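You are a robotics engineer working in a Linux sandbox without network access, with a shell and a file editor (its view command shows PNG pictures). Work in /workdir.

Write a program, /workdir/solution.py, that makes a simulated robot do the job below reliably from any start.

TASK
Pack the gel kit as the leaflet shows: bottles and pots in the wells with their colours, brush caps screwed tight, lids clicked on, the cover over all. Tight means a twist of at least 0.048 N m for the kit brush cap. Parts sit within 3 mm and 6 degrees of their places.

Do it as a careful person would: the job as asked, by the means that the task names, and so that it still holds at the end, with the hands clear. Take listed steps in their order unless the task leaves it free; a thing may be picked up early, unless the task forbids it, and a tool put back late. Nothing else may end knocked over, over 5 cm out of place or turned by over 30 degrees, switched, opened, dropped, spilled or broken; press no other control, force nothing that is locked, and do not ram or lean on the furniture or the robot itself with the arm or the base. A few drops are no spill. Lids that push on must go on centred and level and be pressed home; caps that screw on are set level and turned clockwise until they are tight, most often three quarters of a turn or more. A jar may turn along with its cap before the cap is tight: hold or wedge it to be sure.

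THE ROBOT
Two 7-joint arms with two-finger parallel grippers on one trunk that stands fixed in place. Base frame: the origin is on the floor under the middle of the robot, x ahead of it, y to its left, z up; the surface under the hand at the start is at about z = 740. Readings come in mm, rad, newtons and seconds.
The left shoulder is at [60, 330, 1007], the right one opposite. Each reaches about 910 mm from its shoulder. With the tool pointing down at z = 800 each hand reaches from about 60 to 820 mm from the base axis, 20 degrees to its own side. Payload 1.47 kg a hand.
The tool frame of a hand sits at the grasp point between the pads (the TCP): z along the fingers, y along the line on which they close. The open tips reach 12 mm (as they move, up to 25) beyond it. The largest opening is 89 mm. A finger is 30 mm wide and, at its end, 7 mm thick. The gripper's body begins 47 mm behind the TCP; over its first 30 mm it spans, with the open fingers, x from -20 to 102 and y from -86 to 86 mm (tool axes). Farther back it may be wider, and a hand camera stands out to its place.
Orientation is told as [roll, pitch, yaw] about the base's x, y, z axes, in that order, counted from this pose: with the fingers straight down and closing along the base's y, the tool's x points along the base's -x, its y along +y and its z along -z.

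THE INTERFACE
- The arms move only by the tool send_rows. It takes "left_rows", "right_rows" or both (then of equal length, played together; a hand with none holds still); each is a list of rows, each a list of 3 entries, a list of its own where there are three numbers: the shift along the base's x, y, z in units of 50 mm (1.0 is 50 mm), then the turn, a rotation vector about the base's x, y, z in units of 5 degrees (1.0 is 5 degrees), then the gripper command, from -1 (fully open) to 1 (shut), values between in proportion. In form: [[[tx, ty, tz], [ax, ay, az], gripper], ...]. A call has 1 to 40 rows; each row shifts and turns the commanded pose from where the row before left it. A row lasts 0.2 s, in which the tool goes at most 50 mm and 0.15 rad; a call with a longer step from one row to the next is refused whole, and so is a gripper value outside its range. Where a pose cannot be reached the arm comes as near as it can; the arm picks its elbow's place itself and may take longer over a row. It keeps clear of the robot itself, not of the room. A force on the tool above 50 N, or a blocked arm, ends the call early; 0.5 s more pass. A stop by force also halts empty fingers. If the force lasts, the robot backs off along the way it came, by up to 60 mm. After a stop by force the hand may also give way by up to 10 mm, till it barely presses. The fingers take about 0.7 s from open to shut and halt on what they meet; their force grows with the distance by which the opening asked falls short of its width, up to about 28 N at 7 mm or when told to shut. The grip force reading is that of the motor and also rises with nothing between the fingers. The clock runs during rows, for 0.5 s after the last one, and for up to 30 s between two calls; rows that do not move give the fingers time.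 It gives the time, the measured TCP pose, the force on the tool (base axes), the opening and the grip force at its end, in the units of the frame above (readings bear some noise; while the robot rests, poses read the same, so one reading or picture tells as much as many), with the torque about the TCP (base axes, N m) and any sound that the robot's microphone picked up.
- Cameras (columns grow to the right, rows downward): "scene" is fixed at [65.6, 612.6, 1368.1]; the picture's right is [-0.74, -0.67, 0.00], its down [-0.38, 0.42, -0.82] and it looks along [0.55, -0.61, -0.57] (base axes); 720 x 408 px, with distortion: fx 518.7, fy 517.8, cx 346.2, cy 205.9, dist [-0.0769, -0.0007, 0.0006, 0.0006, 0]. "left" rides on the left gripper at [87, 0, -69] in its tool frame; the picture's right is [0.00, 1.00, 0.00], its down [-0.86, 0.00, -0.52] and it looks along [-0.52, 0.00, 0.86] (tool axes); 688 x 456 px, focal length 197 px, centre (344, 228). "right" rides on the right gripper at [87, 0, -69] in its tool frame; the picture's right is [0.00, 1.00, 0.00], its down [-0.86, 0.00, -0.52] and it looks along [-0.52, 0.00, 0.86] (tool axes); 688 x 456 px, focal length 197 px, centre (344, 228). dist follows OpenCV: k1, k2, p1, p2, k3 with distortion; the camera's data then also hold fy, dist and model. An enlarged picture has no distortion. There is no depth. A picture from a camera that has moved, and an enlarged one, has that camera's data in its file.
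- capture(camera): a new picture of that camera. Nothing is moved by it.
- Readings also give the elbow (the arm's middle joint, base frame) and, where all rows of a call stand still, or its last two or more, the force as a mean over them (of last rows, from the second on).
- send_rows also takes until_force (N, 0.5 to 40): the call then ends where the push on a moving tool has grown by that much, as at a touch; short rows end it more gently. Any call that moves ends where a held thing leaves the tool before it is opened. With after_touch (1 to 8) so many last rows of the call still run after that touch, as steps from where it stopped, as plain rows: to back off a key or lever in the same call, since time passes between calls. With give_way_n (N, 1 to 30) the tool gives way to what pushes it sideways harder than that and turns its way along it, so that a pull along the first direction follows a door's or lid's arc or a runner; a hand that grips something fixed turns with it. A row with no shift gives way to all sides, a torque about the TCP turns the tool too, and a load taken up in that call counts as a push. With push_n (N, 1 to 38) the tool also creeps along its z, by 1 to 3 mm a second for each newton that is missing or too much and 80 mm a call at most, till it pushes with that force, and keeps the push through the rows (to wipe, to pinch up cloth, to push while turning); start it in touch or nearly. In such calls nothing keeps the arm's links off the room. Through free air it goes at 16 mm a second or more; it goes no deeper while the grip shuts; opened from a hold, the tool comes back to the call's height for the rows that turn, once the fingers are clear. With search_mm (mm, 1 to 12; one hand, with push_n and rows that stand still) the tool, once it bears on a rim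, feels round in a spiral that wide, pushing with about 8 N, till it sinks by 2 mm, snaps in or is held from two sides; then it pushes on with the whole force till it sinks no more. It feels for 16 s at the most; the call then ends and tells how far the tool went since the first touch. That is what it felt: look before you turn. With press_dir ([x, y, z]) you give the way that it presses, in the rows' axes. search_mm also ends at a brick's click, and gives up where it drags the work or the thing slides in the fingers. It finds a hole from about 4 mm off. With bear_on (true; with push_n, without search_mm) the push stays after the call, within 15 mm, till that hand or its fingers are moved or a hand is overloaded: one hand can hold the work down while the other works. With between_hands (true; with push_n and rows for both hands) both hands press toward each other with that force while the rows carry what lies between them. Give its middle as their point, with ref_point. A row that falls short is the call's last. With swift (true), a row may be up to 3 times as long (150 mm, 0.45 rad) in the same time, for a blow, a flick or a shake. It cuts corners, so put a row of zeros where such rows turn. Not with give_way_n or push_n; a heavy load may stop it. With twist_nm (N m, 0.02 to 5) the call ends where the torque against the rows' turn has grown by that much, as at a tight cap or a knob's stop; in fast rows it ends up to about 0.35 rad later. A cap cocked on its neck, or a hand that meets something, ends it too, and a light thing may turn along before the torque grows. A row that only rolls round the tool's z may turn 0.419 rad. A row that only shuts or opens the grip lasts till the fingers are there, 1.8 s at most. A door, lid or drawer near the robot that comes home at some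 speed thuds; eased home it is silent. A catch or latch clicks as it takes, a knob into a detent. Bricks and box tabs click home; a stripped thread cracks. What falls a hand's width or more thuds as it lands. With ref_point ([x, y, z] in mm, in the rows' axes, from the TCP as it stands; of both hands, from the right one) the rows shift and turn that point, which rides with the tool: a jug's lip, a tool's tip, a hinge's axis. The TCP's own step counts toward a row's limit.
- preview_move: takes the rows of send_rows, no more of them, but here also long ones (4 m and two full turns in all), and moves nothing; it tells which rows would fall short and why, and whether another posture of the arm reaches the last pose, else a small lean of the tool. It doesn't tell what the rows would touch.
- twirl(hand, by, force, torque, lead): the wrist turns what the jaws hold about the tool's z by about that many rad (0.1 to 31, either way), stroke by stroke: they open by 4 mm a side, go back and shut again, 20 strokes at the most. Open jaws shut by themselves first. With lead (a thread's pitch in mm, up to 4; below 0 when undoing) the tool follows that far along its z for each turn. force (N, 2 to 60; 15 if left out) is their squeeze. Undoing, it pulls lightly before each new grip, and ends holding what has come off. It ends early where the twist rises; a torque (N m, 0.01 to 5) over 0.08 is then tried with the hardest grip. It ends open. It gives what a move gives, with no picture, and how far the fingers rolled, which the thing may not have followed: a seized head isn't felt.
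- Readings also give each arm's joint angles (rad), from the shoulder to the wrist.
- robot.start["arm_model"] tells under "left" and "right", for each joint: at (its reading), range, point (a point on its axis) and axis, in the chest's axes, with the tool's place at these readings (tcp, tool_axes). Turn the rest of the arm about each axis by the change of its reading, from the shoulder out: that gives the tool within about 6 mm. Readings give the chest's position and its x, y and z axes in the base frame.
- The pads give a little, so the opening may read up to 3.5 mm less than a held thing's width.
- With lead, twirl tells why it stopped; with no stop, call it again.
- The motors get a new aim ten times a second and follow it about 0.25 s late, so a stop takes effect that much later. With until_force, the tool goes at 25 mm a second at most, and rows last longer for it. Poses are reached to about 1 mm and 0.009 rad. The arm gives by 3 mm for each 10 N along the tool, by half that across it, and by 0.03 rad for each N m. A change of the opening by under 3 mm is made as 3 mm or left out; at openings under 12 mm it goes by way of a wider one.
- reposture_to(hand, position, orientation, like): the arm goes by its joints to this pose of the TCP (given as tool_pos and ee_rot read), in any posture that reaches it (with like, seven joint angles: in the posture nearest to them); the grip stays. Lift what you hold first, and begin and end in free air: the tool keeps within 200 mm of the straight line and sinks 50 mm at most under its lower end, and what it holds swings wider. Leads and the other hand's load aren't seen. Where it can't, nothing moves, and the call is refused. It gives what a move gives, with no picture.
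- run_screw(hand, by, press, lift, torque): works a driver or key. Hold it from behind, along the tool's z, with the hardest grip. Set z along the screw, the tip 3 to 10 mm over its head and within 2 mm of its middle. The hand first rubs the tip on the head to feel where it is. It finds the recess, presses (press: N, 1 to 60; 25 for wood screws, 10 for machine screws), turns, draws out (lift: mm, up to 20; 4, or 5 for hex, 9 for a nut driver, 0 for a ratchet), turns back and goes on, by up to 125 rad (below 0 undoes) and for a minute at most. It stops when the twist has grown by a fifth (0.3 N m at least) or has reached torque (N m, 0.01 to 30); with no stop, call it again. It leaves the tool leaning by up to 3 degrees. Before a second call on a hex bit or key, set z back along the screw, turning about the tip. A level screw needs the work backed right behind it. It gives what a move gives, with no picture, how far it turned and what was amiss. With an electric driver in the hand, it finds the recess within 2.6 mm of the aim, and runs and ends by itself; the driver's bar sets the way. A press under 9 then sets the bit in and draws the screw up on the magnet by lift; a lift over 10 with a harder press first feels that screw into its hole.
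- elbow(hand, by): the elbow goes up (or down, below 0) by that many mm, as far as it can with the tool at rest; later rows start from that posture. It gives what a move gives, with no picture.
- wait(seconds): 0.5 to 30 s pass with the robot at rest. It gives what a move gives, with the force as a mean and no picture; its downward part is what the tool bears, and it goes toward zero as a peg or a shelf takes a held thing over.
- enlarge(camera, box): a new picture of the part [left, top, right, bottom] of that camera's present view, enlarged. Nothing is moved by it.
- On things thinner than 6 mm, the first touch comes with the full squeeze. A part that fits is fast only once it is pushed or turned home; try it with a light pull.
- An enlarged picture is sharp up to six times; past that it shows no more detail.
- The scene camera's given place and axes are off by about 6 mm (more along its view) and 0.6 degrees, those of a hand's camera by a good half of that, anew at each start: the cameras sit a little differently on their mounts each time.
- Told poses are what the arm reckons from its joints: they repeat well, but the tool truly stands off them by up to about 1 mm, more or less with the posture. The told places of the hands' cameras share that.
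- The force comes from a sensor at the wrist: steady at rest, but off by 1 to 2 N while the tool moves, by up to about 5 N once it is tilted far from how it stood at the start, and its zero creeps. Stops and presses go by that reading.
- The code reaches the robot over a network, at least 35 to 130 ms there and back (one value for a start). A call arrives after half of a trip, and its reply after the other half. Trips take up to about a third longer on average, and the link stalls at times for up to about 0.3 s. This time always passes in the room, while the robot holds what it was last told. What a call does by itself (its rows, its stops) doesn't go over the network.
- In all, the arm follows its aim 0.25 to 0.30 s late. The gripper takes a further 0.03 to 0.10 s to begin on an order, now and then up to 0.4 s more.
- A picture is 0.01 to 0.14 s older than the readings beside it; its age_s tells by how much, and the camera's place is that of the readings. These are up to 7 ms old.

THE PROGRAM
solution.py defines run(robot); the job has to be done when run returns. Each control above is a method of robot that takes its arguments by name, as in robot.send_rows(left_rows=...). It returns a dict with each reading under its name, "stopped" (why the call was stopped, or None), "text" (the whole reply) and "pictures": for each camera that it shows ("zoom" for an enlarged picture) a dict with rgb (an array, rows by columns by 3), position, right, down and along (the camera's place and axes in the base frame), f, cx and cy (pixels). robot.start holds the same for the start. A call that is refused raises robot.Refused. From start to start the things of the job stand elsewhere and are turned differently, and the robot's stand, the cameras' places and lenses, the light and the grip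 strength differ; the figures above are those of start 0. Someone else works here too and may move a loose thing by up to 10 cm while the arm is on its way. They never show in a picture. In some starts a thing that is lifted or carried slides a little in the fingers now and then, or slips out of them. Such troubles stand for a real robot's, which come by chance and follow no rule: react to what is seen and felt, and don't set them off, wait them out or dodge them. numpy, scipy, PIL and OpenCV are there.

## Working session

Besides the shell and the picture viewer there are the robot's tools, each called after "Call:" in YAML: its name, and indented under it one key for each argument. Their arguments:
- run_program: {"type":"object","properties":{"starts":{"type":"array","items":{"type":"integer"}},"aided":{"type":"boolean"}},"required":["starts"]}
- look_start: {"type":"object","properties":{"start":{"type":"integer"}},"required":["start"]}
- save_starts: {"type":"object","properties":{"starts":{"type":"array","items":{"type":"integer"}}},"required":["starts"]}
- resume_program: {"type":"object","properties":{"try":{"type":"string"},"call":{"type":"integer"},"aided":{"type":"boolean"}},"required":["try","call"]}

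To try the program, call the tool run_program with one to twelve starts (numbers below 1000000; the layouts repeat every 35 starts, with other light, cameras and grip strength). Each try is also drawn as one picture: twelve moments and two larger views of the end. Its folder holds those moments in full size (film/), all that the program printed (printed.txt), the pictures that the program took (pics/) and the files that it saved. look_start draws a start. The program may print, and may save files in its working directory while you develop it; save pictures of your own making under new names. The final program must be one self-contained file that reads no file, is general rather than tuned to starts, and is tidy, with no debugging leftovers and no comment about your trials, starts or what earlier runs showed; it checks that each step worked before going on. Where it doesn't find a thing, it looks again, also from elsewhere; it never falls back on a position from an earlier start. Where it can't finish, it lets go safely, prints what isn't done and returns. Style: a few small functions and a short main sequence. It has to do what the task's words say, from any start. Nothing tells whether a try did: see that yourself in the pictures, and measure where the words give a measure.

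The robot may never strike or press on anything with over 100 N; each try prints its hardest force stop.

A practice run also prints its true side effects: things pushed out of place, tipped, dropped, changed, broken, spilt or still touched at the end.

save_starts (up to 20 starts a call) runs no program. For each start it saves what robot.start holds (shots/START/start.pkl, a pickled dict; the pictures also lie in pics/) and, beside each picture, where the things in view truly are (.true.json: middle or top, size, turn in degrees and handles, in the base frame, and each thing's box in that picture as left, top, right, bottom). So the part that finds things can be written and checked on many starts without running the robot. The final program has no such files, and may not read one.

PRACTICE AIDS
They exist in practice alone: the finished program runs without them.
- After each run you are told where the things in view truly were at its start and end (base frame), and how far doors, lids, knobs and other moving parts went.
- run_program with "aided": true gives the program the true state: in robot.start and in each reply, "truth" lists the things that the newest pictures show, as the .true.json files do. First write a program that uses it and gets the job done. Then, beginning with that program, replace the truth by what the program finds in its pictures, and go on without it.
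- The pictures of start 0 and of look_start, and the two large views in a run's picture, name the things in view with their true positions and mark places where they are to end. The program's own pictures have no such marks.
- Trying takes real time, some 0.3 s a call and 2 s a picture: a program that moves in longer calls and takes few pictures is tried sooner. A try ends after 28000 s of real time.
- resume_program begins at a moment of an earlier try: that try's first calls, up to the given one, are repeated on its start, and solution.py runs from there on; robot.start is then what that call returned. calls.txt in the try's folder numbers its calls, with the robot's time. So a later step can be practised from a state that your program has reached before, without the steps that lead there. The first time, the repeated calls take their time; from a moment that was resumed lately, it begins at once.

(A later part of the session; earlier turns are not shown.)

Call:
run_program:
  starts: [119,120,121,122,123,124,125,126]
  aided: true

```text
start 119: the program ran to its end; ended at 1624 s after 976 calls; force stops 0; side effects: none; picture: runs/041_start119/film.png
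truly, at the start (base frame, mm): red kit bottle middle [523.0, 394.0, 760.0], turned -8.0 degrees; pink kit bottle middle [390.0, 359.0, 760.0], turned -61.0 degrees; purple kit bottle middle [511.0, 219.0, 760.0], turned 159.0 degrees; teal kit bottle middle [366.0, 249.0, 760.0], turned -73.0 degrees; gold glitter pot middle [513.0, -245.0, 755.0], turned -154.0 degrees; silver glitter pot middle [719.0, 13.0, 755.0], turned -173.0 degrees; blue glitter pot middle [570.0, -149.0, 755.0], turned -39.0 degrees; buffing block middle [504.0, -92.0, 768.0], turned 143.0 degrees; mini emery board middle [440.0, 139.0, 757.0], turned -95.0 degrees; mini emery board middle [430.0, 35.0, 757.0], turned -95.0 degrees; clear kit cover middle [633.0, 320.0, 786.0], turned -85.0 degrees; kit brush cap middle [718.0, -102.0, 749.0], turned 174.0 degrees; kit brush cap middle [706.0, 111.0, 749.0], turned 136.0 degrees; kit brush cap middle [443.0, -193.0, 749.0], turned 107.0 degrees; kit brush cap middle [411.0, -395.0, 749.0], turned 148.0 degrees; pot lid middle [512.0, -378.0, 745.0], turned -58.0 degrees
truly, at the end (base frame, mm): red kit bottle middle [621.0, 122.0, 772.0], turned -90.0 degrees; pink kit bottle middle [621.0, 74.0, 772.0], turned -90.0 degrees; purple kit bottle middle [621.0, 26.0, 772.0], turned -90.0 degrees; teal kit bottle middle [621.0, -22.0, 772.0], turned -90.0 degrees; gold glitter pot middle [575.0, 122.0, 767.0], turned -155.0 degrees; silver glitter pot middle [575.0, 74.0, 767.0], turned -160.0 degrees; blue glitter pot middle [574.0, 26.0, 767.0], turned -54.0 degrees; buffing block middle [575.0, -22.0, 779.0], turned 90.0 degrees; mini emery board middle [533.0, 4.0, 765.0], turned -90.0 degrees; mini emery board middle [533.0, 97.0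, 765.0], turned -90.0 degrees; clear kit cover middle [581.0, 51.0, 798.0], turned -90.0 degrees; kit brush cap middle [621.0, 26.0, 787.0], turned 37.0 degrees; kit brush cap middle [621.0, -22.0, 787.0], turned 23.0 degrees; kit brush cap middle [621.0, 74.0, 787.0], turned 97.0 degrees; kit brush cap middle [621.0, 122.0, 787.0], turned 44.0 degrees; pot lid middle [575.0, 74.0, 781.0], turned -14.0 degrees
lid on the silver pot: the part slipped out of the fingers
lid on the blue pot: the fingers did not close on the part
Set down to be taken anew: the part has slid in the fingers
cover: the part slipped out of the fingers
The kit is packed.
clock 1624 wall 1551 cpu 181 calls 976

start 120: the program ran to its end; ended at 1260 s after 845 calls; force stops 0; side effects: none; picture: runs/041_start120/film.png
truly, at the start (base frame, mm): red kit bottle middle [522.0, 260.0, 760.0], turned -3.0 degrees; pink kit bottle middle [494.0, 152.0, 760.0], turned 6.0 degrees; purple kit bottle middle [639.0, 379.0, 760.0], turned 129.0 degrees; teal kit bottle middle [421.0, 151.0, 760.0], turned -60.0 degrees; gold glitter pot middle [522.0, -311.0, 755.0], turned 62.0 degrees; silver glitter pot middle [539.0, -441.0, 755.0], turned -123.0 degrees; blue glitter pot middle [544.0, -198.0, 755.0], turned -110.0 degrees; buffing block middle [360.0, -166.0, 768.0], turned 126.0 degrees; mini emery board middle [440.0, 22.0, 757.0], turned -94.0 degrees; mini emery board middle [432.0, -81.0, 757.0], turned -94.0 degrees; clear kit cover middle [659.0, 228.0, 786.0], turned 74.0 degrees; kit brush cap middle [856.0, -366.0, 749.0], turned 55.0 degrees; kit brush cap middle [583.0, -258.0, 749.0], turned -113.0 degrees; kit brush cap middle [417.0, -301.0,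 749.0], turned 84.0 degrees; kit brush cap middle [476.0, -487.0, 749.0], turned -159.0 degrees; pot lid middle [467.0, -184.0, 745.0], turned -53.0 degrees
truly, at the end (base frame, mm): red kit bottle middle [620.0, 22.0, 772.0], turned -91.0 degrees; pink kit bottle middle [621.0, -26.0, 772.0], turned -90.0 degrees; purple kit bottle middle [620.0, -74.0, 772.0], turned -90.0 degrees; teal kit bottle middle [620.0, -122.0, 772.0], turned -90.0 degrees; gold glitter pot middle [575.0, 22.0, 767.0], turned 80.0 degrees; silver glitter pot middle [575.0, -26.0, 767.0], turned -104.0 degrees; blue glitter pot middle [575.0, -74.0, 767.0], turned -124.0 degrees; buffing block middle [575.0, -121.0, 779.0], turned 90.0 degrees; mini emery board middle [533.0, -96.0, 765.0], turned -90.0 degrees; mini emery board middle [532.0, -4.0, 765.0], turned 90.0 degrees; clear kit cover middle [581.0, -51.0, 798.0], turned -90.0 degrees; kit brush cap middle [620.0, -122.0, 787.0], turned 32.0 degrees; kit brush cap middle [620.0, -74.0, 787.0], turned 116.0 degrees; kit brush cap middle [620.0, 22.0, 787.0], turned 45.0 degrees; kit brush cap middle [621.0, -26.0, 787.0], turned 24.0 degrees; pot lid middle [575.0, -26.0, 781.0], turned -25.0 degrees
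left emery board: the part does not go in
The kit is packed.
clock 1260 wall 1266 cpu 97 calls 845

start 121: the program ran to its end; ended at 1293 s after 770 calls; force stops 0; side effects: none; picture: runs/041_start121/film.png
truly, at the start (base frame, mm): red kit bottle middle [381.0, -44.0, 760.0], turned -45.0 degrees; pink kit bottle middle [480.0, 452.0, 760.0], turned -77.0 degrees; purple kit bottle middle [515.0, 140.0, 760.0], turned -66.0 degrees; teal kit bottle middle [400.0, 163.0, 760.0], turned 154.0 degrees; gold glitter pot middle [477.0, -275.0, 755.0], turned 99.0 degrees; silver glitter pot middle [846.0, -278.0, 755.0], turned 159.0 degrees; blue glitter pot middle [510.0, -385.0, 755.0], turned 113.0 degrees; buffing block middle [398.0, -298.0, 768.0], turned 165.0 degrees; mini emery board middle [449.0, 17.0, 757.0], turned -84.0 degrees; mini emery board middle [460.0, -87.0, 757.0], turned -84.0 degrees; clear kit cover middle [656.0, 241.0, 786.0], turned 81.0 degrees; kit brush cap middle [763.0, -2.0, 749.0], turned 3.0 degrees; kit brush cap middle [701.0, 4.0, 749.0], turned 156.0 degrees; kit brush cap middle [505.0, -332.0, 749.0], turned -55.0 degrees; kit brush cap middle [576.0, -286.0, 749.0], turned -160.0 degrees; pot lid middle [384.0, -146.0, 745.0], turned 76.0 degrees
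truly, at the end (base frame, mm): red kit bottle middle [620.0, 71.0, 772.0], turned -90.0 degrees; pink kit bottle middle [621.0, 24.0, 772.0], turned -90.0 degrees; purple kit bottle middle [620.0, -24.0, 772.0], turned -90.0 degrees; teal kit bottle middle [620.0, -72.0, 772.0], turned -90.0 degrees; gold glitter pot middle [575.0, 72.0, 767.0], turned 101.0 degrees; silver glitter pot middle [575.0, 24.0, 767.0], turned 126.0 degrees; blue glitter pot middle [574.0, -24.0, 767.0], turned 112.0 degrees; buffing block middle [574.0, -71.0, 779.0], turned 180.0 degrees; mini emery board middle [532.0, 47.0, 765.0], turned -90.0 degrees; mini emery board middle [532.0, -47.0, 765.0], turned -90.0 degrees; clear kit cover middle [580.0, -1.0, 798.0], turned -90.0 degrees; kit brush cap middle [620.0, -72.0, 787.0], turned 66.0 degrees; kit brush cap middle [620.0, -24.0, 787.0], turned 23.0 degrees; kit brush cap middle [621.0, 24.0, 787.0], turned 96.0 degrees; kit brush cap middle [620.0, 71.0, 787.0], turned 98.0 degrees; pot lid middle [575.0, 72.0, 781.0], turned 46.0 degrees
cover: a part is not where it was seen
The kit is packed.
clock 1293 wall 1255 cpu 124 calls 770

start 122: the program ran to its end; ended at 1962 s after 1256 calls; force stops 0; side effects: none; picture: runs/041_start122/film.png
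truly, at the start (base frame, mm): red kit bottle middle [450.0, 367.0, 760.0], turned -119.0 degrees; pink kit bottle middle [495.0, 51.0, 760.0], turned -94.0 degrees; purple kit bottle middle [314.0, -141.0, 760.0], turned -163.0 degrees; teal kit bottle middle [266.0, 196.0, 760.0], turned -70.0 degrees; gold glitter pot middle [549.0, -221.0, 755.0], turned -173.0 degrees; silver glitter pot middle [337.0, -516.0, 755.0], turned 53.0 degrees; blue glitter pot middle [585.0, -114.0, 755.0], turned 154.0 degrees; buffing block middle [211.0, -209.0, 768.0], turned 36.0 degrees; mini emery board middle [254.0, 47.0, 757.0], turned -62.0 degrees; mini emery board middle [302.0, -45.0, 757.0], turned -62.0 degrees; clear kit cover middle [482.0, 214.0, 786.0], turned -87.0 degrees; kit brush cap middle [623.0, -363.0, 749.0], turned -127.0 degrees; kit brush cap middle [718.0, -394.0, 749.0], turned -45.0 degrees; kit brush cap middle [531.0, -516.0, 749.0], turned -63.0 degrees; kit brush cap middle [281.0, -264.0, 749.0], turned 174.0 degrees; pot lid middle [376.0, -340.0, 745.0], turned 133.0 degrees
truly, at the end (base frame, mm): red kit bottle middle [470.0, -28.0, 772.0], turned -90.0 degrees; pink kit bottle middle [470.0, -76.0, 772.0], turned -91.0 degrees; purple kit bottle middle [470.0, -124.0, 772.0], turned -90.0 degrees; teal kit bottle middle [470.0, -172.0, 772.0], turned -90.0 degrees; gold glitter pot middle [424.0, -27.0, 767.0], turned -174.0 degrees; silver glitter pot middle [423.0, -76.0, 767.0], turned 81.0 degrees; blue glitter pot middle [425.0, -123.0, 767.0], turned 124.0 degrees; buffing block middle [424.0, -172.0, 779.0], turned 0.0 degrees; mini emery board middle [382.0, -53.0, 765.0], turned -90.0 degrees; mini emery board middle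 [381.0, -148.0, 765.0], turned -90.0 degrees; clear kit cover middle [429.0, -100.0, 798.0], turned -90.0 degrees; kit brush cap middle [470.0, -172.0, 787.0], turned -38.0 degrees; kit brush cap middle [470.0, -76.0, 787.0], turned 179.0 degrees; kit brush cap middle [470.0, -28.0, 787.0], turned 21.0 degrees; kit brush cap middle [470.0, -124.0, 787.0], turned 54.0 degrees; pot lid middle [424.0, -27.0, 781.0], turned 136.0 degrees
teal bottle: the arm can't get there
teal bottle: the arm can't get there
cap on the purple bottle: a part is not where it was seen
left emery board: the part slipped out of the fingers
right emery board: the part slipped out of the fingers
right emery board: the arm can't get there
right emery board: the arm can't get there
right emery board: the arm can't get there
The kit is packed.
clock 1962 wall 1976 cpu 353 calls 1256

start 123: the program ran to its end; ended at 1176 s after 725 calls; force stops 0; side effects: none; picture: runs/041_start123/film.png
truly, at the start (base frame, mm): red kit bottle middle [415.0, 165.0, 760.0], turned -153.0 degrees; pink kit bottle middle [452.0, 320.0, 760.0], turned -156.0 degrees; purple kit bottle middle [510.0, 502.0, 760.0], turned 122.0 degrees; teal kit bottle middle [340.0, 197.0, 760.0], turned -10.0 degrees; gold glitter pot middle [410.0, 75.0, 755.0], turned 1.0 degrees; silver glitter pot middle [716.0, -236.0, 755.0], turned 51.0 degrees; blue glitter pot middle [429.0, -222.0, 755.0], turned 42.0 degrees; buffing block middle [647.0, 88.0, 768.0], turned 122.0 degrees; mini emery board middle [335.0, 73.0, 757.0], turned -97.0 degrees; mini emery board middle [323.0, -31.0, 757.0], turned -97.0 degrees; clear kit cover middle [575.0, 331.0, 786.0], turned -89.0 degrees;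 kit brush cap middle [682.0, 205.0, 749.0], turned -180.0 degrees; kit brush cap middle [406.0, -104.0, 749.0], turned 168.0 degrees; kit brush cap middle [542.0, -82.0, 749.0], turned -93.0 degrees; kit brush cap middle [512.0, -207.0, 749.0], turned -21.0 degrees; pot lid middle [353.0, -277.0, 745.0], turned -142.0 degrees
truly, at the end (base frame, mm): red kit bottle middle [571.0, 172.0, 772.0], turned -90.0 degrees; pink kit bottle middle [570.0, 124.0, 772.0], turned -90.0 degrees; purple kit bottle middle [571.0, 75.0, 772.0], turned -90.0 degrees; teal kit bottle middle [570.0, 28.0, 772.0], turned -91.0 degrees; gold glitter pot middle [526.0, 171.0, 767.0], turned 15.0 degrees; silver glitter pot middle [524.0, 125.0, 767.0], turned 36.0 degrees; blue glitter pot middle [524.0, 76.0, 767.0], turned 26.0 degrees; buffing block middle [525.0, 27.0, 779.0], turned 180.0 degrees; mini emery board middle [483.0, 147.0, 765.0], turned -90.0 degrees; mini emery board middle [483.0, 54.0, 765.0], turned -90.0 degrees; clear kit cover middle [530.0, 99.0, 798.0], turned -90.0 degrees; kit brush cap middle [570.0, 28.0, 787.0], turned 66.0 degrees; kit brush cap middle [570.0, 124.0, 787.0], turned 49.0 degrees; kit brush cap middle [571.0, 172.0, 787.0], turned 109.0 degrees; kit brush cap middle [571.0, 75.0, 787.0], turned 125.0 degrees; pot lid middle [524.0, 76.0, 781.0], turned -115.0 degrees
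The kit is packed.
clock 1176 wall 1179 cpu 86 calls 725

start 124: the program ran to its end; ended at 1315 s after 800 calls; force stops 0; side effects: none; picture: runs/041_start124/film.png
truly, at the start (base frame, mm): red kit bottle middle [532.0, 308.0, 760.0], turned 8.0 degrees; pink kit bottle middle [522.0, 152.0, 760.0], turned -152.0 degrees; purple kit bottle middle [481.0, 243.0, 760.0], turned 117.0 degrees; teal kit bottle middle [467.0, 26.0, 760.0], turned 101.0 degrees; gold glitter pot middle [462.0, -450.0, 755.0], turned 157.0 degrees; silver glitter pot middle [526.0, -349.0, 755.0], turned 58.0 degrees; blue glitter pot middle [718.0, -85.0, 755.0], turned -169.0 degrees; buffing block middle [459.0, -97.0, 768.0], turned 2.0 degrees; mini emery board middle [397.0, 117.0, 757.0], turned -99.0 degrees; mini emery board middle [382.0, 14.0, 757.0], turned -99.0 degrees; clear kit cover middle [665.0, 295.0, 786.0], turned -105.0 degrees; kit brush cap middle [455.0, -150.0, 749.0], turned -72.0 degrees; kit brush cap middle [506.0, -265.0, 749.0], turned -150.0 degrees; kit brush cap middle [745.0, -390.0, 749.0], turned -102.0 degrees; kit brush cap middle [430.0, -300.0, 749.0], turned -69.0 degrees; pot lid middle [565.0, -264.0, 745.0], turned 164.0 degrees
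truly, at the end (base frame, mm): red kit bottle middle [621.0, 72.0, 772.0], turned -90.0 degrees; pink kit bottle middle [620.0, 24.0, 772.0], turned -90.0 degrees; purple kit bottle middle [620.0, -24.0, 772.0], turned -90.0 degrees; teal kit bottle middle [620.0, -72.0, 772.0], turned -90.0 degrees; gold glitter pot middle [575.0, 72.0, 767.0], turned -174.0 degrees; silver glitter pot middle [575.0, 24.0, 767.0], turned 53.0 degrees; blue glitter pot middle [575.0, -24.0, 767.0], turned 175.0 degrees; buffing block middle [575.0, -72.0, 779.0], turned 0.0 degrees; mini emery board middle [533.0, -47.0, 765.0], turned -90.0 degrees; mini emery board middle [533.0, 47.0, 765.0], turned -90.0 degrees; clear kit cover middle [581.0, 1.0, 798.0], turned 90.0 degrees; kit brush cap middle [620.0, -72.0, 787.0], turned 94.0 degrees; kit brush cap middle [621.0, 72.0, 787.0], turned 46.0 degrees; kit brush cap middle [620.0, -24.0, 787.0], turned 23.0 degrees; kit brush cap middle [620.0, 24.0, 787.0], turned -21.0 degrees; pot lid middle [575.0, 24.0, 781.0], turned -172.0 degrees
The kit is packed.
clock 1315 wall 1315 cpu 113 calls 800

start 125: the program ran to its end; ended at 1663 s after 1200 calls; force stops 0; side effects: none; picture: runs/041_start125/film.png
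truly, at the start (base frame, mm): red kit bottle middle [434.0, 321.0, 760.0], turned 52.0 degrees; pink kit bottle middle [574.0, 434.0, 760.0], turned -97.0 degrees; purple kit bottle middle [589.0, 490.0, 760.0], turned -49.0 degrees; teal kit bottle middle [516.0, 287.0, 760.0], turned 171.0 degrees; gold glitter pot middle [605.0, -67.0, 755.0], turned -90.0 degrees; silver glitter pot middle [788.0, -55.0, 755.0], turned 105.0 degrees; blue glitter pot middle [398.0, 154.0, 755.0], turned 65.0 degrees; buffing block middle [738.0, 63.0, 768.0], turned -92.0 degrees; mini emery board middle [511.0, 184.0, 757.0], turned -86.0 degrees; mini emery board middle [518.0, 80.0, 757.0], turned -86.0 degrees; clear kit cover middle [687.0, 333.0, 786.0], turned 100.0 degrees; kit brush cap middle [568.0, -123.0, 749.0], turned -49.0 degrees; kit brush cap middle [646.0, -209.0, 749.0], turned -76.0 degrees; kit brush cap middle [526.0, -24.0, 749.0], turned -107.0 degrees; kit brush cap middle [636.0, -360.0, 749.0], turned -161.0 degrees; pot lid middle [436.0, 34.0, 745.0], turned 48.0 degrees
truly, at the end (base frame, mm): red kit bottle middle [677.0, 172.0, 772.0], turned -91.0 degrees; pink kit bottle middle [677.0, 124.0, 772.0], turned -91.0 degrees; purple kit bottle middle [676.0, 76.0, 772.0], turned -91.0 degrees; teal kit bottle middle [676.0, 28.0, 772.0], turned -91.0 degrees; gold glitter pot middle [631.0, 172.0, 767.0], turned -48.0 degrees; silver glitter pot middle [630.0, 125.0, 767.0], turned 87.0 degrees; blue glitter pot middle [630.0, 77.0, 767.0], turned 91.0 degrees; buffing block middle [630.0, 28.0, 779.0], turned -91.0 degrees; mini emery board middle [589.0, 54.0, 765.0], turned 89.0 degrees; mini emery board middle [590.0, 147.0, 765.0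], turned -91.0 degrees; clear kit cover middle [637.0, 100.0, 798.0], turned 90.0 degrees; kit brush cap middle [677.0, 124.0, 787.0], turned 2.0 degrees; kit brush cap middle [676.0, 76.0, 787.0], turned 86.0 degrees; kit brush cap middle [677.0, 172.0, 787.0], turned 46.0 degrees; kit brush cap middle [676.0, 28.0, 787.0], turned 54.0 degrees; pot lid middle [631.0, 172.0, 781.0], turned 78.0 degrees
pink bottle: the part does not go in
Set down to be taken anew: the part has slid in the fingers
right emery board: the part does not go in
The kit is packed.
clock 1662 wall 1599 cpu 100 calls 1200

start 126: the program ran to its end; ended at 1401 s after 911 calls; force stops 0; side effects: none; picture: runs/041_start126/film.png
truly, at the start (base frame, mm): red kit bottle middle [351.0, 115.0, 760.0], turned 38.0 degrees; pink kit bottle middle [423.0, 404.0, 760.0], turned 25.0 degrees; purple kit bottle middle [455.0, 184.0, 760.0], turned 168.0 degrees; teal kit bottle middle [514.0, 234.0, 760.0], turned 135.0 degrees; gold glitter pot middle [745.0, -339.0, 755.0], turned 10.0 degrees; silver glitter pot middle [382.0, -208.0, 755.0], turned -158.0 degrees; blue glitter pot middle [736.0, -195.0, 755.0], turned 178.0 degrees; buffing block middle [368.0, 20.0, 768.0], turned 179.0 degrees; mini emery board middle [451.0, 63.0, 757.0], turned -101.0 degrees; mini emery board middle [430.0, -39.0, 757.0], turned -101.0 degrees; clear kit cover middle [647.0, 237.0, 786.0], turned -70.0 degrees; kit brush cap middle [592.0, -228.0, 749.0], turned 173.0 degrees; kit brush cap middle [750.0, -58.0, 749.0], turned 4.0 degrees; kit brush cap middle [517.0, -303.0, 749.0], turned -107.0 degrees; kit brush cap middle [702.0, -121.0, 749.0], turned 171.0 degrees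; pot lid middle [472.0, -464.0, 745.0], turned 73.0 degrees
truly, at the end (base frame, mm): red kit bottle middle [621.0, 22.0, 772.0], turned -91.0 degrees; pink kit bottle middle [621.0, -26.0, 772.0], turned -90.0 degrees; purple kit bottle middle [621.0, -74.0, 772.0], turned -90.0 degrees; teal kit bottle middle [620.0, -122.0, 772.0], turned -90.0 degrees; gold glitter pot middle [574.0, 22.0, 767.0], turned 27.0 degrees; silver glitter pot middle [575.0, -25.0, 767.0], turned -176.0 degrees; blue glitter pot middle [574.0, -74.0, 767.0], turned 136.0 degrees; buffing block middle [574.0, -123.0, 779.0], turned 90.0 degrees; mini emery board middle [532.0, -96.0, 765.0], turned -90.0 degrees; mini emery board middle [533.0, -3.0, 765.0], turned -90.0 degrees; clear kit cover middle [581.0, -50.0, 798.0], turned -90.0 degrees; kit brush cap middle [621.0, -74.0, 787.0], turned 55.0 degrees; kit brush cap middle [620.0, -122.0, 787.0], turned 31.0 degrees; kit brush cap middle [621.0, 22.0, 787.0], turned 82.0 degrees; kit brush cap middle [621.0, -26.0, 787.0], turned -11.0 degrees; pot lid middle [575.0, -25.0, 781.0], turned 131.0 degrees
teal bottle: the part slipped out of the fingers
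Set down to be taken anew: the part has slid in the fingers
gold pot: the part slipped out of the fingers
The kit is packed.
clock 1401 wall 1376 cpu 133 calls 911
```

```bash
cd /workdir; for s in 119 120 121 122 123 124 125 126; do echo $s $(grep as_packed runs/041_start$s/log.txt | awk '{for(i=1;i<=NF;i++){if($i=="merit")m=$(i+1); if($i=="off")o=$(i+1)} printf "%s/%s ",m,o}'); done; cat dev/sb2.sh
```

```text
119 0.43/1.3 0.36/1.1 0.53/1.3 0.32/1.3 0.29/1.4 0.37/1.3 0.37/1.0 0.36/1.2 0.22/0.9 0.33/0.2 0.42/1.2 0.36/1.0 0.54/1.2 0.34/1.2 0.28/1.3 0.38/1.3 0.41/0.9 0.34/1.2 0.32/1.5 0.33/0.3
120 0.43/0.4 0.35/1.2 0.36/1.5 0.48/0.7 0.40/0.9 0.45/0.8 0.46/0.9 0.63/1.1 0.47/0.5 0.54/0.6
121 0.49/0.8 0.50/0.9 0.46/1.6 0.46/0.8 0.47/0.8 0.47/0.6 0.50/0.9 0.47/0.5 0.50/0.9 0.52/0.1 0.49/1.1 0.47/0.7 0.46/1.3 0.43/0.5 0.44/1.0 0.42/0.9 0.47/0.4 0.41/0.5 0.30/0.9 0.50/0.3
122 0.50/0.5 0.48/0.2 0.53/1.3 0.62/0.7 0.51/0.8 0.41/0.5 0.48/0.5 0.55/0.7 0.55/0.7 0.50/1.2
123 0.54/1.0 0.53/0.9 0.56/0.8 0.60/0.9 0.48/0.5 0.50/0.3 0.46/0.1 0.50/0.2 0.53/1.0 0.54/0.8
124 0.44/1.5 0.43/1.1 0.52/1.1 0.46/0.9 0.33/1.0 0.43/0.3 0.37/0.5 0.38/1.3 0.36/0.9 0.49/1.1
125 0.58/0.5 0.62/0.5 0.56/0.4 0.47/0.4 0.46/0.8 0.45/0.4 0.45/0.3 0.54/0.6 0.62/1.5 0.52/0.8
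126 0.41/1.0 0.47/0.3 0.34/1.0 0.44/1.0 0.46/0.5 0.41/0.4 0.37/0.9 0.55/1.1 0.28/0.9 0.38/1.2
#!/bin/bash
# sb2.sh RUN nbefore : context of each first-level setback
awk -v n=${2:-4} -v w=${W:-230} '!/^adjust|^refind|^    |^pick $|^put $/{sub(/ T \([^)]*\)/,""); a[++k]=substr($0,1,w); if($0~/^plan_for/)p=a[k]; if($0~/^!!/ && a[k-1]!~/^!!|^set_down/ && $0!~/can.t be put/ && $0!~/slipped/){print "-----"; print p; for(i=k-n;i<=k;i++) print a[i]}}' /workdir/runs/$1/log.txt
```

```bash
cd /workdir; grep -nE "deliver ====|plan_for|!!" runs/041_start122/log.txt | cut -c1-260 | head -90
```

```text
83:deliver ==== red bottle t103 call 79
96:plan_for red bottle 6.2 left grasp (449.0 367.5 783.3) (0 -0 62) open 38 hold (0.0 0.0 43.3) -> red bottle 4.6s
135:deliver ==== pink bottle t167 call 107
148:plan_for pink bottle 3.8 right grasp (494.7 51.2 783.3) (0 -0 267) open 38 hold (-0.0 0.0 43.3) -> pink bottle 0.2s
197:deliver ==== purple bottle t220 call 145
205:plan_for purple bottle 3.8 right grasp (313.9 -140.3 783.3) (-0 -0 197) open 38 hold (-0.0 0.0 43.3) -> purple bottle 0.1s
251:deliver ==== teal bottle t254 call 172
277:!! travel: the arm can't get there
278:!! look: the arm can't get there
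279:!! find_label: the arm can't get there
280:!! deliver: the arm can't get there
329:deliver ==== teal bottle t309 call 234
355:!! travel: the arm can't get there
356:!! look: the arm can't get there
357:!! find_label: the arm can't get there
358:!! deliver: the arm can't get there
405:deliver ==== teal bottle t370 call 294
429:plan_for teal bottle 22.2 right grasp (267.1 196.3 774.3) (-0 -0 289) open 38 hold (-0.0 0.0 34.3) -> spot (440.7 -277.0 740.0) y-90.0 t0.0 5.9s
458:deliver ==== teal bottle t430 call 327
471:plan_for teal bottle 3.3 right grasp (440.8 -277.0 783.3) (-0 -0 179) open 38 hold (0.0 -0.0 43.3) -> teal bottle 0.2s
518:deliver ==== cap on the red bottle t471 call 363
519:plan_for white cap 8.0 right grasp (553.1 -504.5 772.5) (0 -30 207) open 29 hold (-14.5 0.0 35.9) -> cap on the red bottle 0.5s
596:deliver ==== cap on the pink bottle t578 call 417
597:plan_for white cap 8.0 right grasp (700.2 -411.6 770.1) (-0 55 225) open 29 hold (-1.1 -0.0 36.0) -> cap on the pink bottle 0.5s
675:deliver ==== cap on the purple bottle t688 call 477
676:plan_for white cap 9.0 right grasp (283.2 -236.7 772.5) (-0 -30 264) open 29 hold (-14.5 -0.0 35.9) -> cap on the purple bottle 0.3s
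682:!! confirm: a part is not where it was seen
683:!! pick: a part is not where it was seen
685:!! deliver: a part is not where it was seen
737:!! travel: the arm can't get there
738:!! look: the arm can't get there
739:!! inspect: the arm can't get there
755:deliver ==== cap on the purple bottle t765 call 541
756:plan_for white cap 8.2 right grasp (266.6 -181.3 772.5) (-0 -30 268) open 29 hold (-14.5 0.0 35.9) -> cap on the purple bottle 0.3s
823:deliver ==== cap on the teal bottle t868 call 590
824:plan_for white cap 13.7 right grasp (607.2 -351.4 772.0) (0 -20 322) open 29 hold (-13.9 0.0 29.9) -> cap on the teal bottle 0.1s
889:deliver ==== gold pot t972 call 637
890:plan_for gold pot 3.2 right grasp (549.0 -220.5 783.0) (-0 -0 195) open 44 hold (0.0 -0.0 43.0) -> gold pot 1.1s
932:deliver ==== silver pot t1002 call 661
933:plan_for silver pot 3.2 right grasp (336.7 -515.4 783.0) (0 -0 150) open 44 hold (-0.0 0.0 43.0) -> silver pot 0.8s
972:deliver ==== blue pot t1034 call 682
973:plan_for blue pot 3.3 right grasp (584.7 -113.3 783.0) (0 -0 210) open 44 hold (0.0 0.0 43.0) -> blue pot 1.1s
1026:deliver ==== lid on the gold pot t1068 call 712
1027:plan_for black lid 3.8 right grasp (375.3 -338.7 767.8) (0 -0 179) open 46 hold (0.0 -0.0 27.8) -> lid on the gold pot 2.7s
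1078:deliver ==== lid on the silver pot t1113 call 745
1079:plan_for black lid 4.4 right grasp (364.5 -250.3 767.8) (0 -0 195) open 46 hold (0.0 -0.0 27.8) -> lid on the silver pot 2.7s
1131:deliver ==== lid on the blue pot t1156 call 779
1132:plan_for black lid 3.7 right grasp (338.7 -416.3 769.6) (-0 -10 164) open 46 hold (12.9 -0.0 27.7) -> lid on the blue pot 2.0s
1182:deliver ==== left emery board t1197 call 811
1183:plan_for rose board 4.5 left grasp (253.2 48.1 787.0) (0 -0 118) open 16 hold (0.0 -0.0 30.0) -> left emery board 0.3s
1214:!! insert: the part slipped out of the fingers
1215:!! put: the part slipped out of the fingers
1217:!! deliver: the part slipped out of the fingers
1265:deliver ==== left emery board t1310 call 878
1266:plan_for rose board 6.1 right grasp (381.4 -52.5 795.0) (-0 -0 270) open 16 hold (0.0 -0.0 30.0) -> left emery board 0.2s
1305:deliver ==== right emery board t1342 call 899
1306:plan_for rose board 4.8 right grasp (302.1 -43.8 787.0) (0 -0 297) open 16 hold (-0.0 0.0 30.0) -> right emery board 0.2s
1317:!! pick: the part slipped out of the fingers
1319:!! deliver: the part slipped out of the fingers
1364:deliver ==== right emery board t1446 call 955
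1365:plan_for rose board 26.2 left grasp (275.6 -51.7 773.9) (0 60 202) open 89 hold (-11.5 0.0 19.8) -> spot (293.9 217.3 753.0) y-60.0 t90.0 17.8s
1386:!! travel: the arm can't get there
1387:!! pick: the arm can't get there
1389:!! deliver: the arm can't get there
1431:deliver ==== right emery board t1560 call 1019
1432:plan_for rose board 29.2 left grasp (275.6 -51.5 773.9) (0 60 202) open 89 hold (-11.5 0.0 19.8) -> spot (293.9 217.3 753.0) y-90.0 t90.0 16.7s
1453:!! travel: the arm can't get there
1454:!! pick: the arm can't get there
1456:!! deliver: the arm can't get there
1498:deliver ==== right emery board t1665 call 1083
1499:plan_for rose board 32.9 left grasp (275.8 -51.6 773.9) (0 60 202) open 89 hold (-11.5 -0.0 19.8) -> spot (293.9 316.1 753.0) y120.0 t90.0 16.4s
1520:!! travel: the arm can't get there
1521:!! pick: the arm can't get there
1523:!! deliver: the arm can't get there
1566:deliver ==== right emery board t1772 call 1148
1567:plan_for rose board 35.9 left grasp (276.0 -51.7 773.9) (0 60 202) open 89 hold (-11.5 0.0 19.8) -> spot (293.9 316.1 753.0) y30.0 t90.0 17.5s
1597:deliver ==== right emery board t1825 call 1168
1598:plan_for rose board 8.7 left grasp (292.4 315.3 783.0) (0 -0 120) open 16 hold (-0.0 -0.0 30.0) -> right emery board 0.1s
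1637:deliver ==== buffing block t1856 call 1189
1638:plan_for peach block 5.8 right grasp (214.2 -204.9 787.0) (-0 -30 215) open 36 hold (6.0 0.0 19.3) -> buffing block 0.2s
1684:deliver ==== cover t1896 call 1216
1704:plan_for gold cover 2.3 left grasp (481.9 214.6 844.3) (0 -0 93) open 34 hold (0.0 0.0 104.3) -> cover 0.1s
```

```bash
cd /workdir; sed -n '251,280p;1365,1389p' runs/041_start122/log.txt | cut -c1-330
```

```text
deliver ==== teal bottle t254 call 172
  #173 t259 r 18 (299.9 -451.9 1019.5) (-0.2 20.0 -179.8) F (-0.4 0.2 0.0) T (-0.020 -0.060 -0.020) gap 35.5 q (-55 -61 12 156 27 72 -53)
  #175 t262 l 13 (302.1 191.3 885.5) (0.2 0.0 146.9) F (0.1 -0.5 0.2) T (0.080 0.030 0.010) gap 88.8 q (5 -36 25 160 18 54 -18)
  #176 view l (302.62 190.99 885.63) (0.1 -0.1 146.9) bend 0.79 slack 409
refind bottle 0.25 moved (0.13 -0.34 0.00) (0.0 0.0 0.8) 0.1s
confirm teal bottle (266.3 195.9 740.0) y20.4 t0.0 | truth teal kit bottle err (0.3 -0.1 0.0) yaw -70.0 tilt 0
label_signs (nan 0.04 0.05 nan)
  #177 t266 l 13 (299.9 450.7 1019.6) (-0.2 20.1 -180.0) F (-0.4 -0.9 -0.1) T (0.130 -0.050 0.050) gap 88.8 q (-23 -61 -9 158 1 65 -29)
  #178 preview right right hand would fall short: row 25 (row 25: the arm would meet the other arm; short by 6.0 mm and 0.017 rad; another posture of the arm reaches the last pose)
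  #179 preview right right hand would fall short: row 26 (row 26: the arm would meet the other arm; short by 6.0 mm and 0.017 rad; another posture of the arm reaches the last pose)
  #180 preview right right hand would fall short: row 26 (row 26: the arm would meet the other arm; short by 6.0 mm and 0.017 rad; another posture of the arm reaches the last pose)
  #181 preview right right hand would fall short: row 25 (row 25: the arm would meet the other arm; short by 16.0 mm and 0.035 rad; another posture of the arm reaches the last pose)
  #182 preview right right hand would fall short: row 26 (row 26: the arm would meet the other arm; short by 16.0 mm and 0.035 rad; another posture of the arm reaches the last pose)
  #183 preview right right hand would fall short: row 26 (row 26: the arm would meet the other arm; short by 16.0 mm and 0.035 rad; another posture of the arm reaches the last pose)
  #184 preview right right hand would fall short: row 25, 26, 27, 28, 29, 30, 31 (row 25: the arm would meet the other arm; short by 11.0 mm and 0.017 rad; another posture of the arm reaches the last pose)
  #185 preview right right hand would fall short: row 26, 28, 29, 30, 31, 32, 33 (row 26: the arm would meet the other arm; short by 11.0 mm and 0.017 rad; another posture of the arm reaches the last pose)
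  #186 preview right right hand would fall short: row 26, 28, 29, 30, 31, 32, 33 (row 26: the arm would meet the other arm; short by 11.0 mm and 0.017 rad; another posture of the arm reaches the last pose)
  #187 preview right right hand would fall short: row 25 (row 25: the arm would meet the other arm; short by 6.0 mm and 0.017 rad; another posture of the arm reaches the last pose)
  #188 preview right right hand would fall short: row 26 (row 26: the arm would meet the other arm; short by 6.0 mm and 0.017 rad; another posture of the arm reaches the last pose)
  #189 preview right right hand would fall short: row 26 (row 26: the arm would meet the other arm; short by 6.0 mm and 0.017 rad; another posture of the arm reaches the last pose)
  #190 preview right right hand would fall short: row 25 (row 25: the arm would meet the other arm; short by 16.0 mm and 0.035 rad; another posture of the arm reaches the last pose)
  #191 preview right right hand would fall short: row 26 (row 26: the arm would meet the other arm; short by 16.0 mm and 0.035 rad; another posture of the arm reaches the last pose)
  #192 preview right right hand would fall short: row 26 (row 26: the arm would meet the other arm; short by 16.0 mm and 0.035 rad; another posture of the arm reaches the last pose)
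  #193 preview right right hand would fall short: row 25, 26, 27, 28, 29, 30, 31 (row 25: the arm would meet the other arm; short by 11.0 mm and 0.017 rad; another posture of the arm reaches the last pose)
  #194 preview right right hand would fall short: row 26, 28, 29, 30, 31, 32, 33 (row 26: the arm would meet the other arm; short by 11.0 mm and 0.017 rad; another posture of the arm reaches the last pose)
  #195 preview right right hand would fall short: row 26, 28, 29, 30, 31, 32, 33 (row 26: the arm would meet the other arm; short by 11.0 mm and 0.017 rad; another posture of the arm reaches the last pose)
!! travel: the arm can't get there
!! look: the arm can't get there
!! find_label: the arm can't get there
!! deliver: the arm can't get there
plan_for rose board 26.2 left grasp (275.6 -51.7 773.9) (0 60 202) open 89 hold (-11.5 0.0 19.8) -> spot (293.9 217.3 753.0) y-60.0 t90.0 17.8s
pick 
  #956 t1471 r 17 (301.8 -451.5 1019.6) (0.1 20.2 -180.0) F (0.2 0.2 1.0) T (-0.010 0.080 -0.010) gap 88.8 q (-43 -59 5 157 19 68 -45)
  #957 preview left left hand would fall short: row 14 (row 14: the arm would meet the other arm; short by 7.0 mm and 0.0 rad; another posture of the arm reaches the last pose)
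  #958 preview left left hand would fall short: row 15 (row 15: the arm would meet the other arm; short by 7.0 mm and 0.0 rad; another posture of the arm reaches the last pose)
  #959 preview left left hand would fall short: row 15 (row 15: the arm would meet the other arm; short by 7.0 mm and 0.0 rad; another posture of the arm reaches the last pose)
  #960 preview left left hand would fall short: row 10, 11, 12, 13, 14, 15 (row 10: the arm would meet the other arm; short by 9.0 mm and 0.017 rad; another posture of the arm reaches the last pose)
  #961 preview left left hand would fall short: row 11, 12, 13, 14, 15, 16 (row 11: the arm would meet the other arm; short by 9.0 mm and 0.017 rad; another posture of the arm reaches the last pose)
  #962 preview left left hand would fall short: row 11, 12, 13, 14, 15, 16 (row 11: the arm would meet the other arm; short by 9.0 mm and 0.017 rad; another posture of the arm reaches the last pose)
  #963 preview left left hand would fall short: row 11, 12, 13, 14, 15, 16 (row 11: the arm would meet the other arm; short by 43.0 mm and 0.0 rad; another posture of the arm reaches the last pose)
  #964 preview left left hand would fall short: row 12, 13, 14, 15, 16, 17 (row 12: the arm would meet the other arm; short by 43.0 mm and 0.0 rad; another posture of the arm reaches the last pose)
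  #965 preview left left hand would fall short: row 12, 13, 14, 15, 16, 17 (row 12: the arm would meet the other arm; short by 43.0 mm and 0.0 rad; another posture of the arm reaches the last pose)
  #966 preview left left hand would fall short: row 14 (row 14: the arm would meet the other arm; short by 7.0 mm and 0.0 rad; another posture of the arm reaches the last pose)
  #967 preview left left hand would fall short: row 15 (row 15: the arm would meet the other arm; short by 7.0 mm and 0.0 rad; another posture of the arm reaches the last pose)
  #968 preview left left hand would fall short: row 15 (row 15: the arm would meet the other arm; short by 7.0 mm and 0.0 rad; another posture of the arm reaches the last pose)
  #969 preview left left hand would fall short: row 10, 11, 12, 13, 14, 15 (row 10: the arm would meet the other arm; short by 9.0 mm and 0.017 rad; another posture of the arm reaches the last pose)
  #970 preview left left hand would fall short: row 11, 12, 13, 14, 15, 16 (row 11: the arm would meet the other arm; short by 9.0 mm and 0.017 rad; another posture of the arm reaches the last pose)
  #971 preview left left hand would fall short: row 11, 12, 13, 14, 15, 16 (row 11: the arm would meet the other arm; short by 9.0 mm and 0.017 rad; another posture of the arm reaches the last pose)
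  #972 preview left left hand would fall short: row 11, 12, 13, 14, 15, 16 (row 11: the arm would meet the other arm; short by 43.0 mm and 0.0 rad; another posture of the arm reaches the last pose)
  #973 preview left left hand would fall short: row 12, 13, 14, 15, 16, 17 (row 12: the arm would meet the other arm; short by 43.0 mm and 0.0 rad; another posture of the arm reaches the last pose)
  #974 preview left left hand would fall short: row 12, 13, 14, 15, 16, 17 (row 12: the arm would meet the other arm; short by 43.0 mm and 0.0 rad; another posture of the arm reaches the last pose)
!! travel: the arm can't get there
!! pick: the arm can't get there
set_down 
!! deliver: the arm can't get there
```

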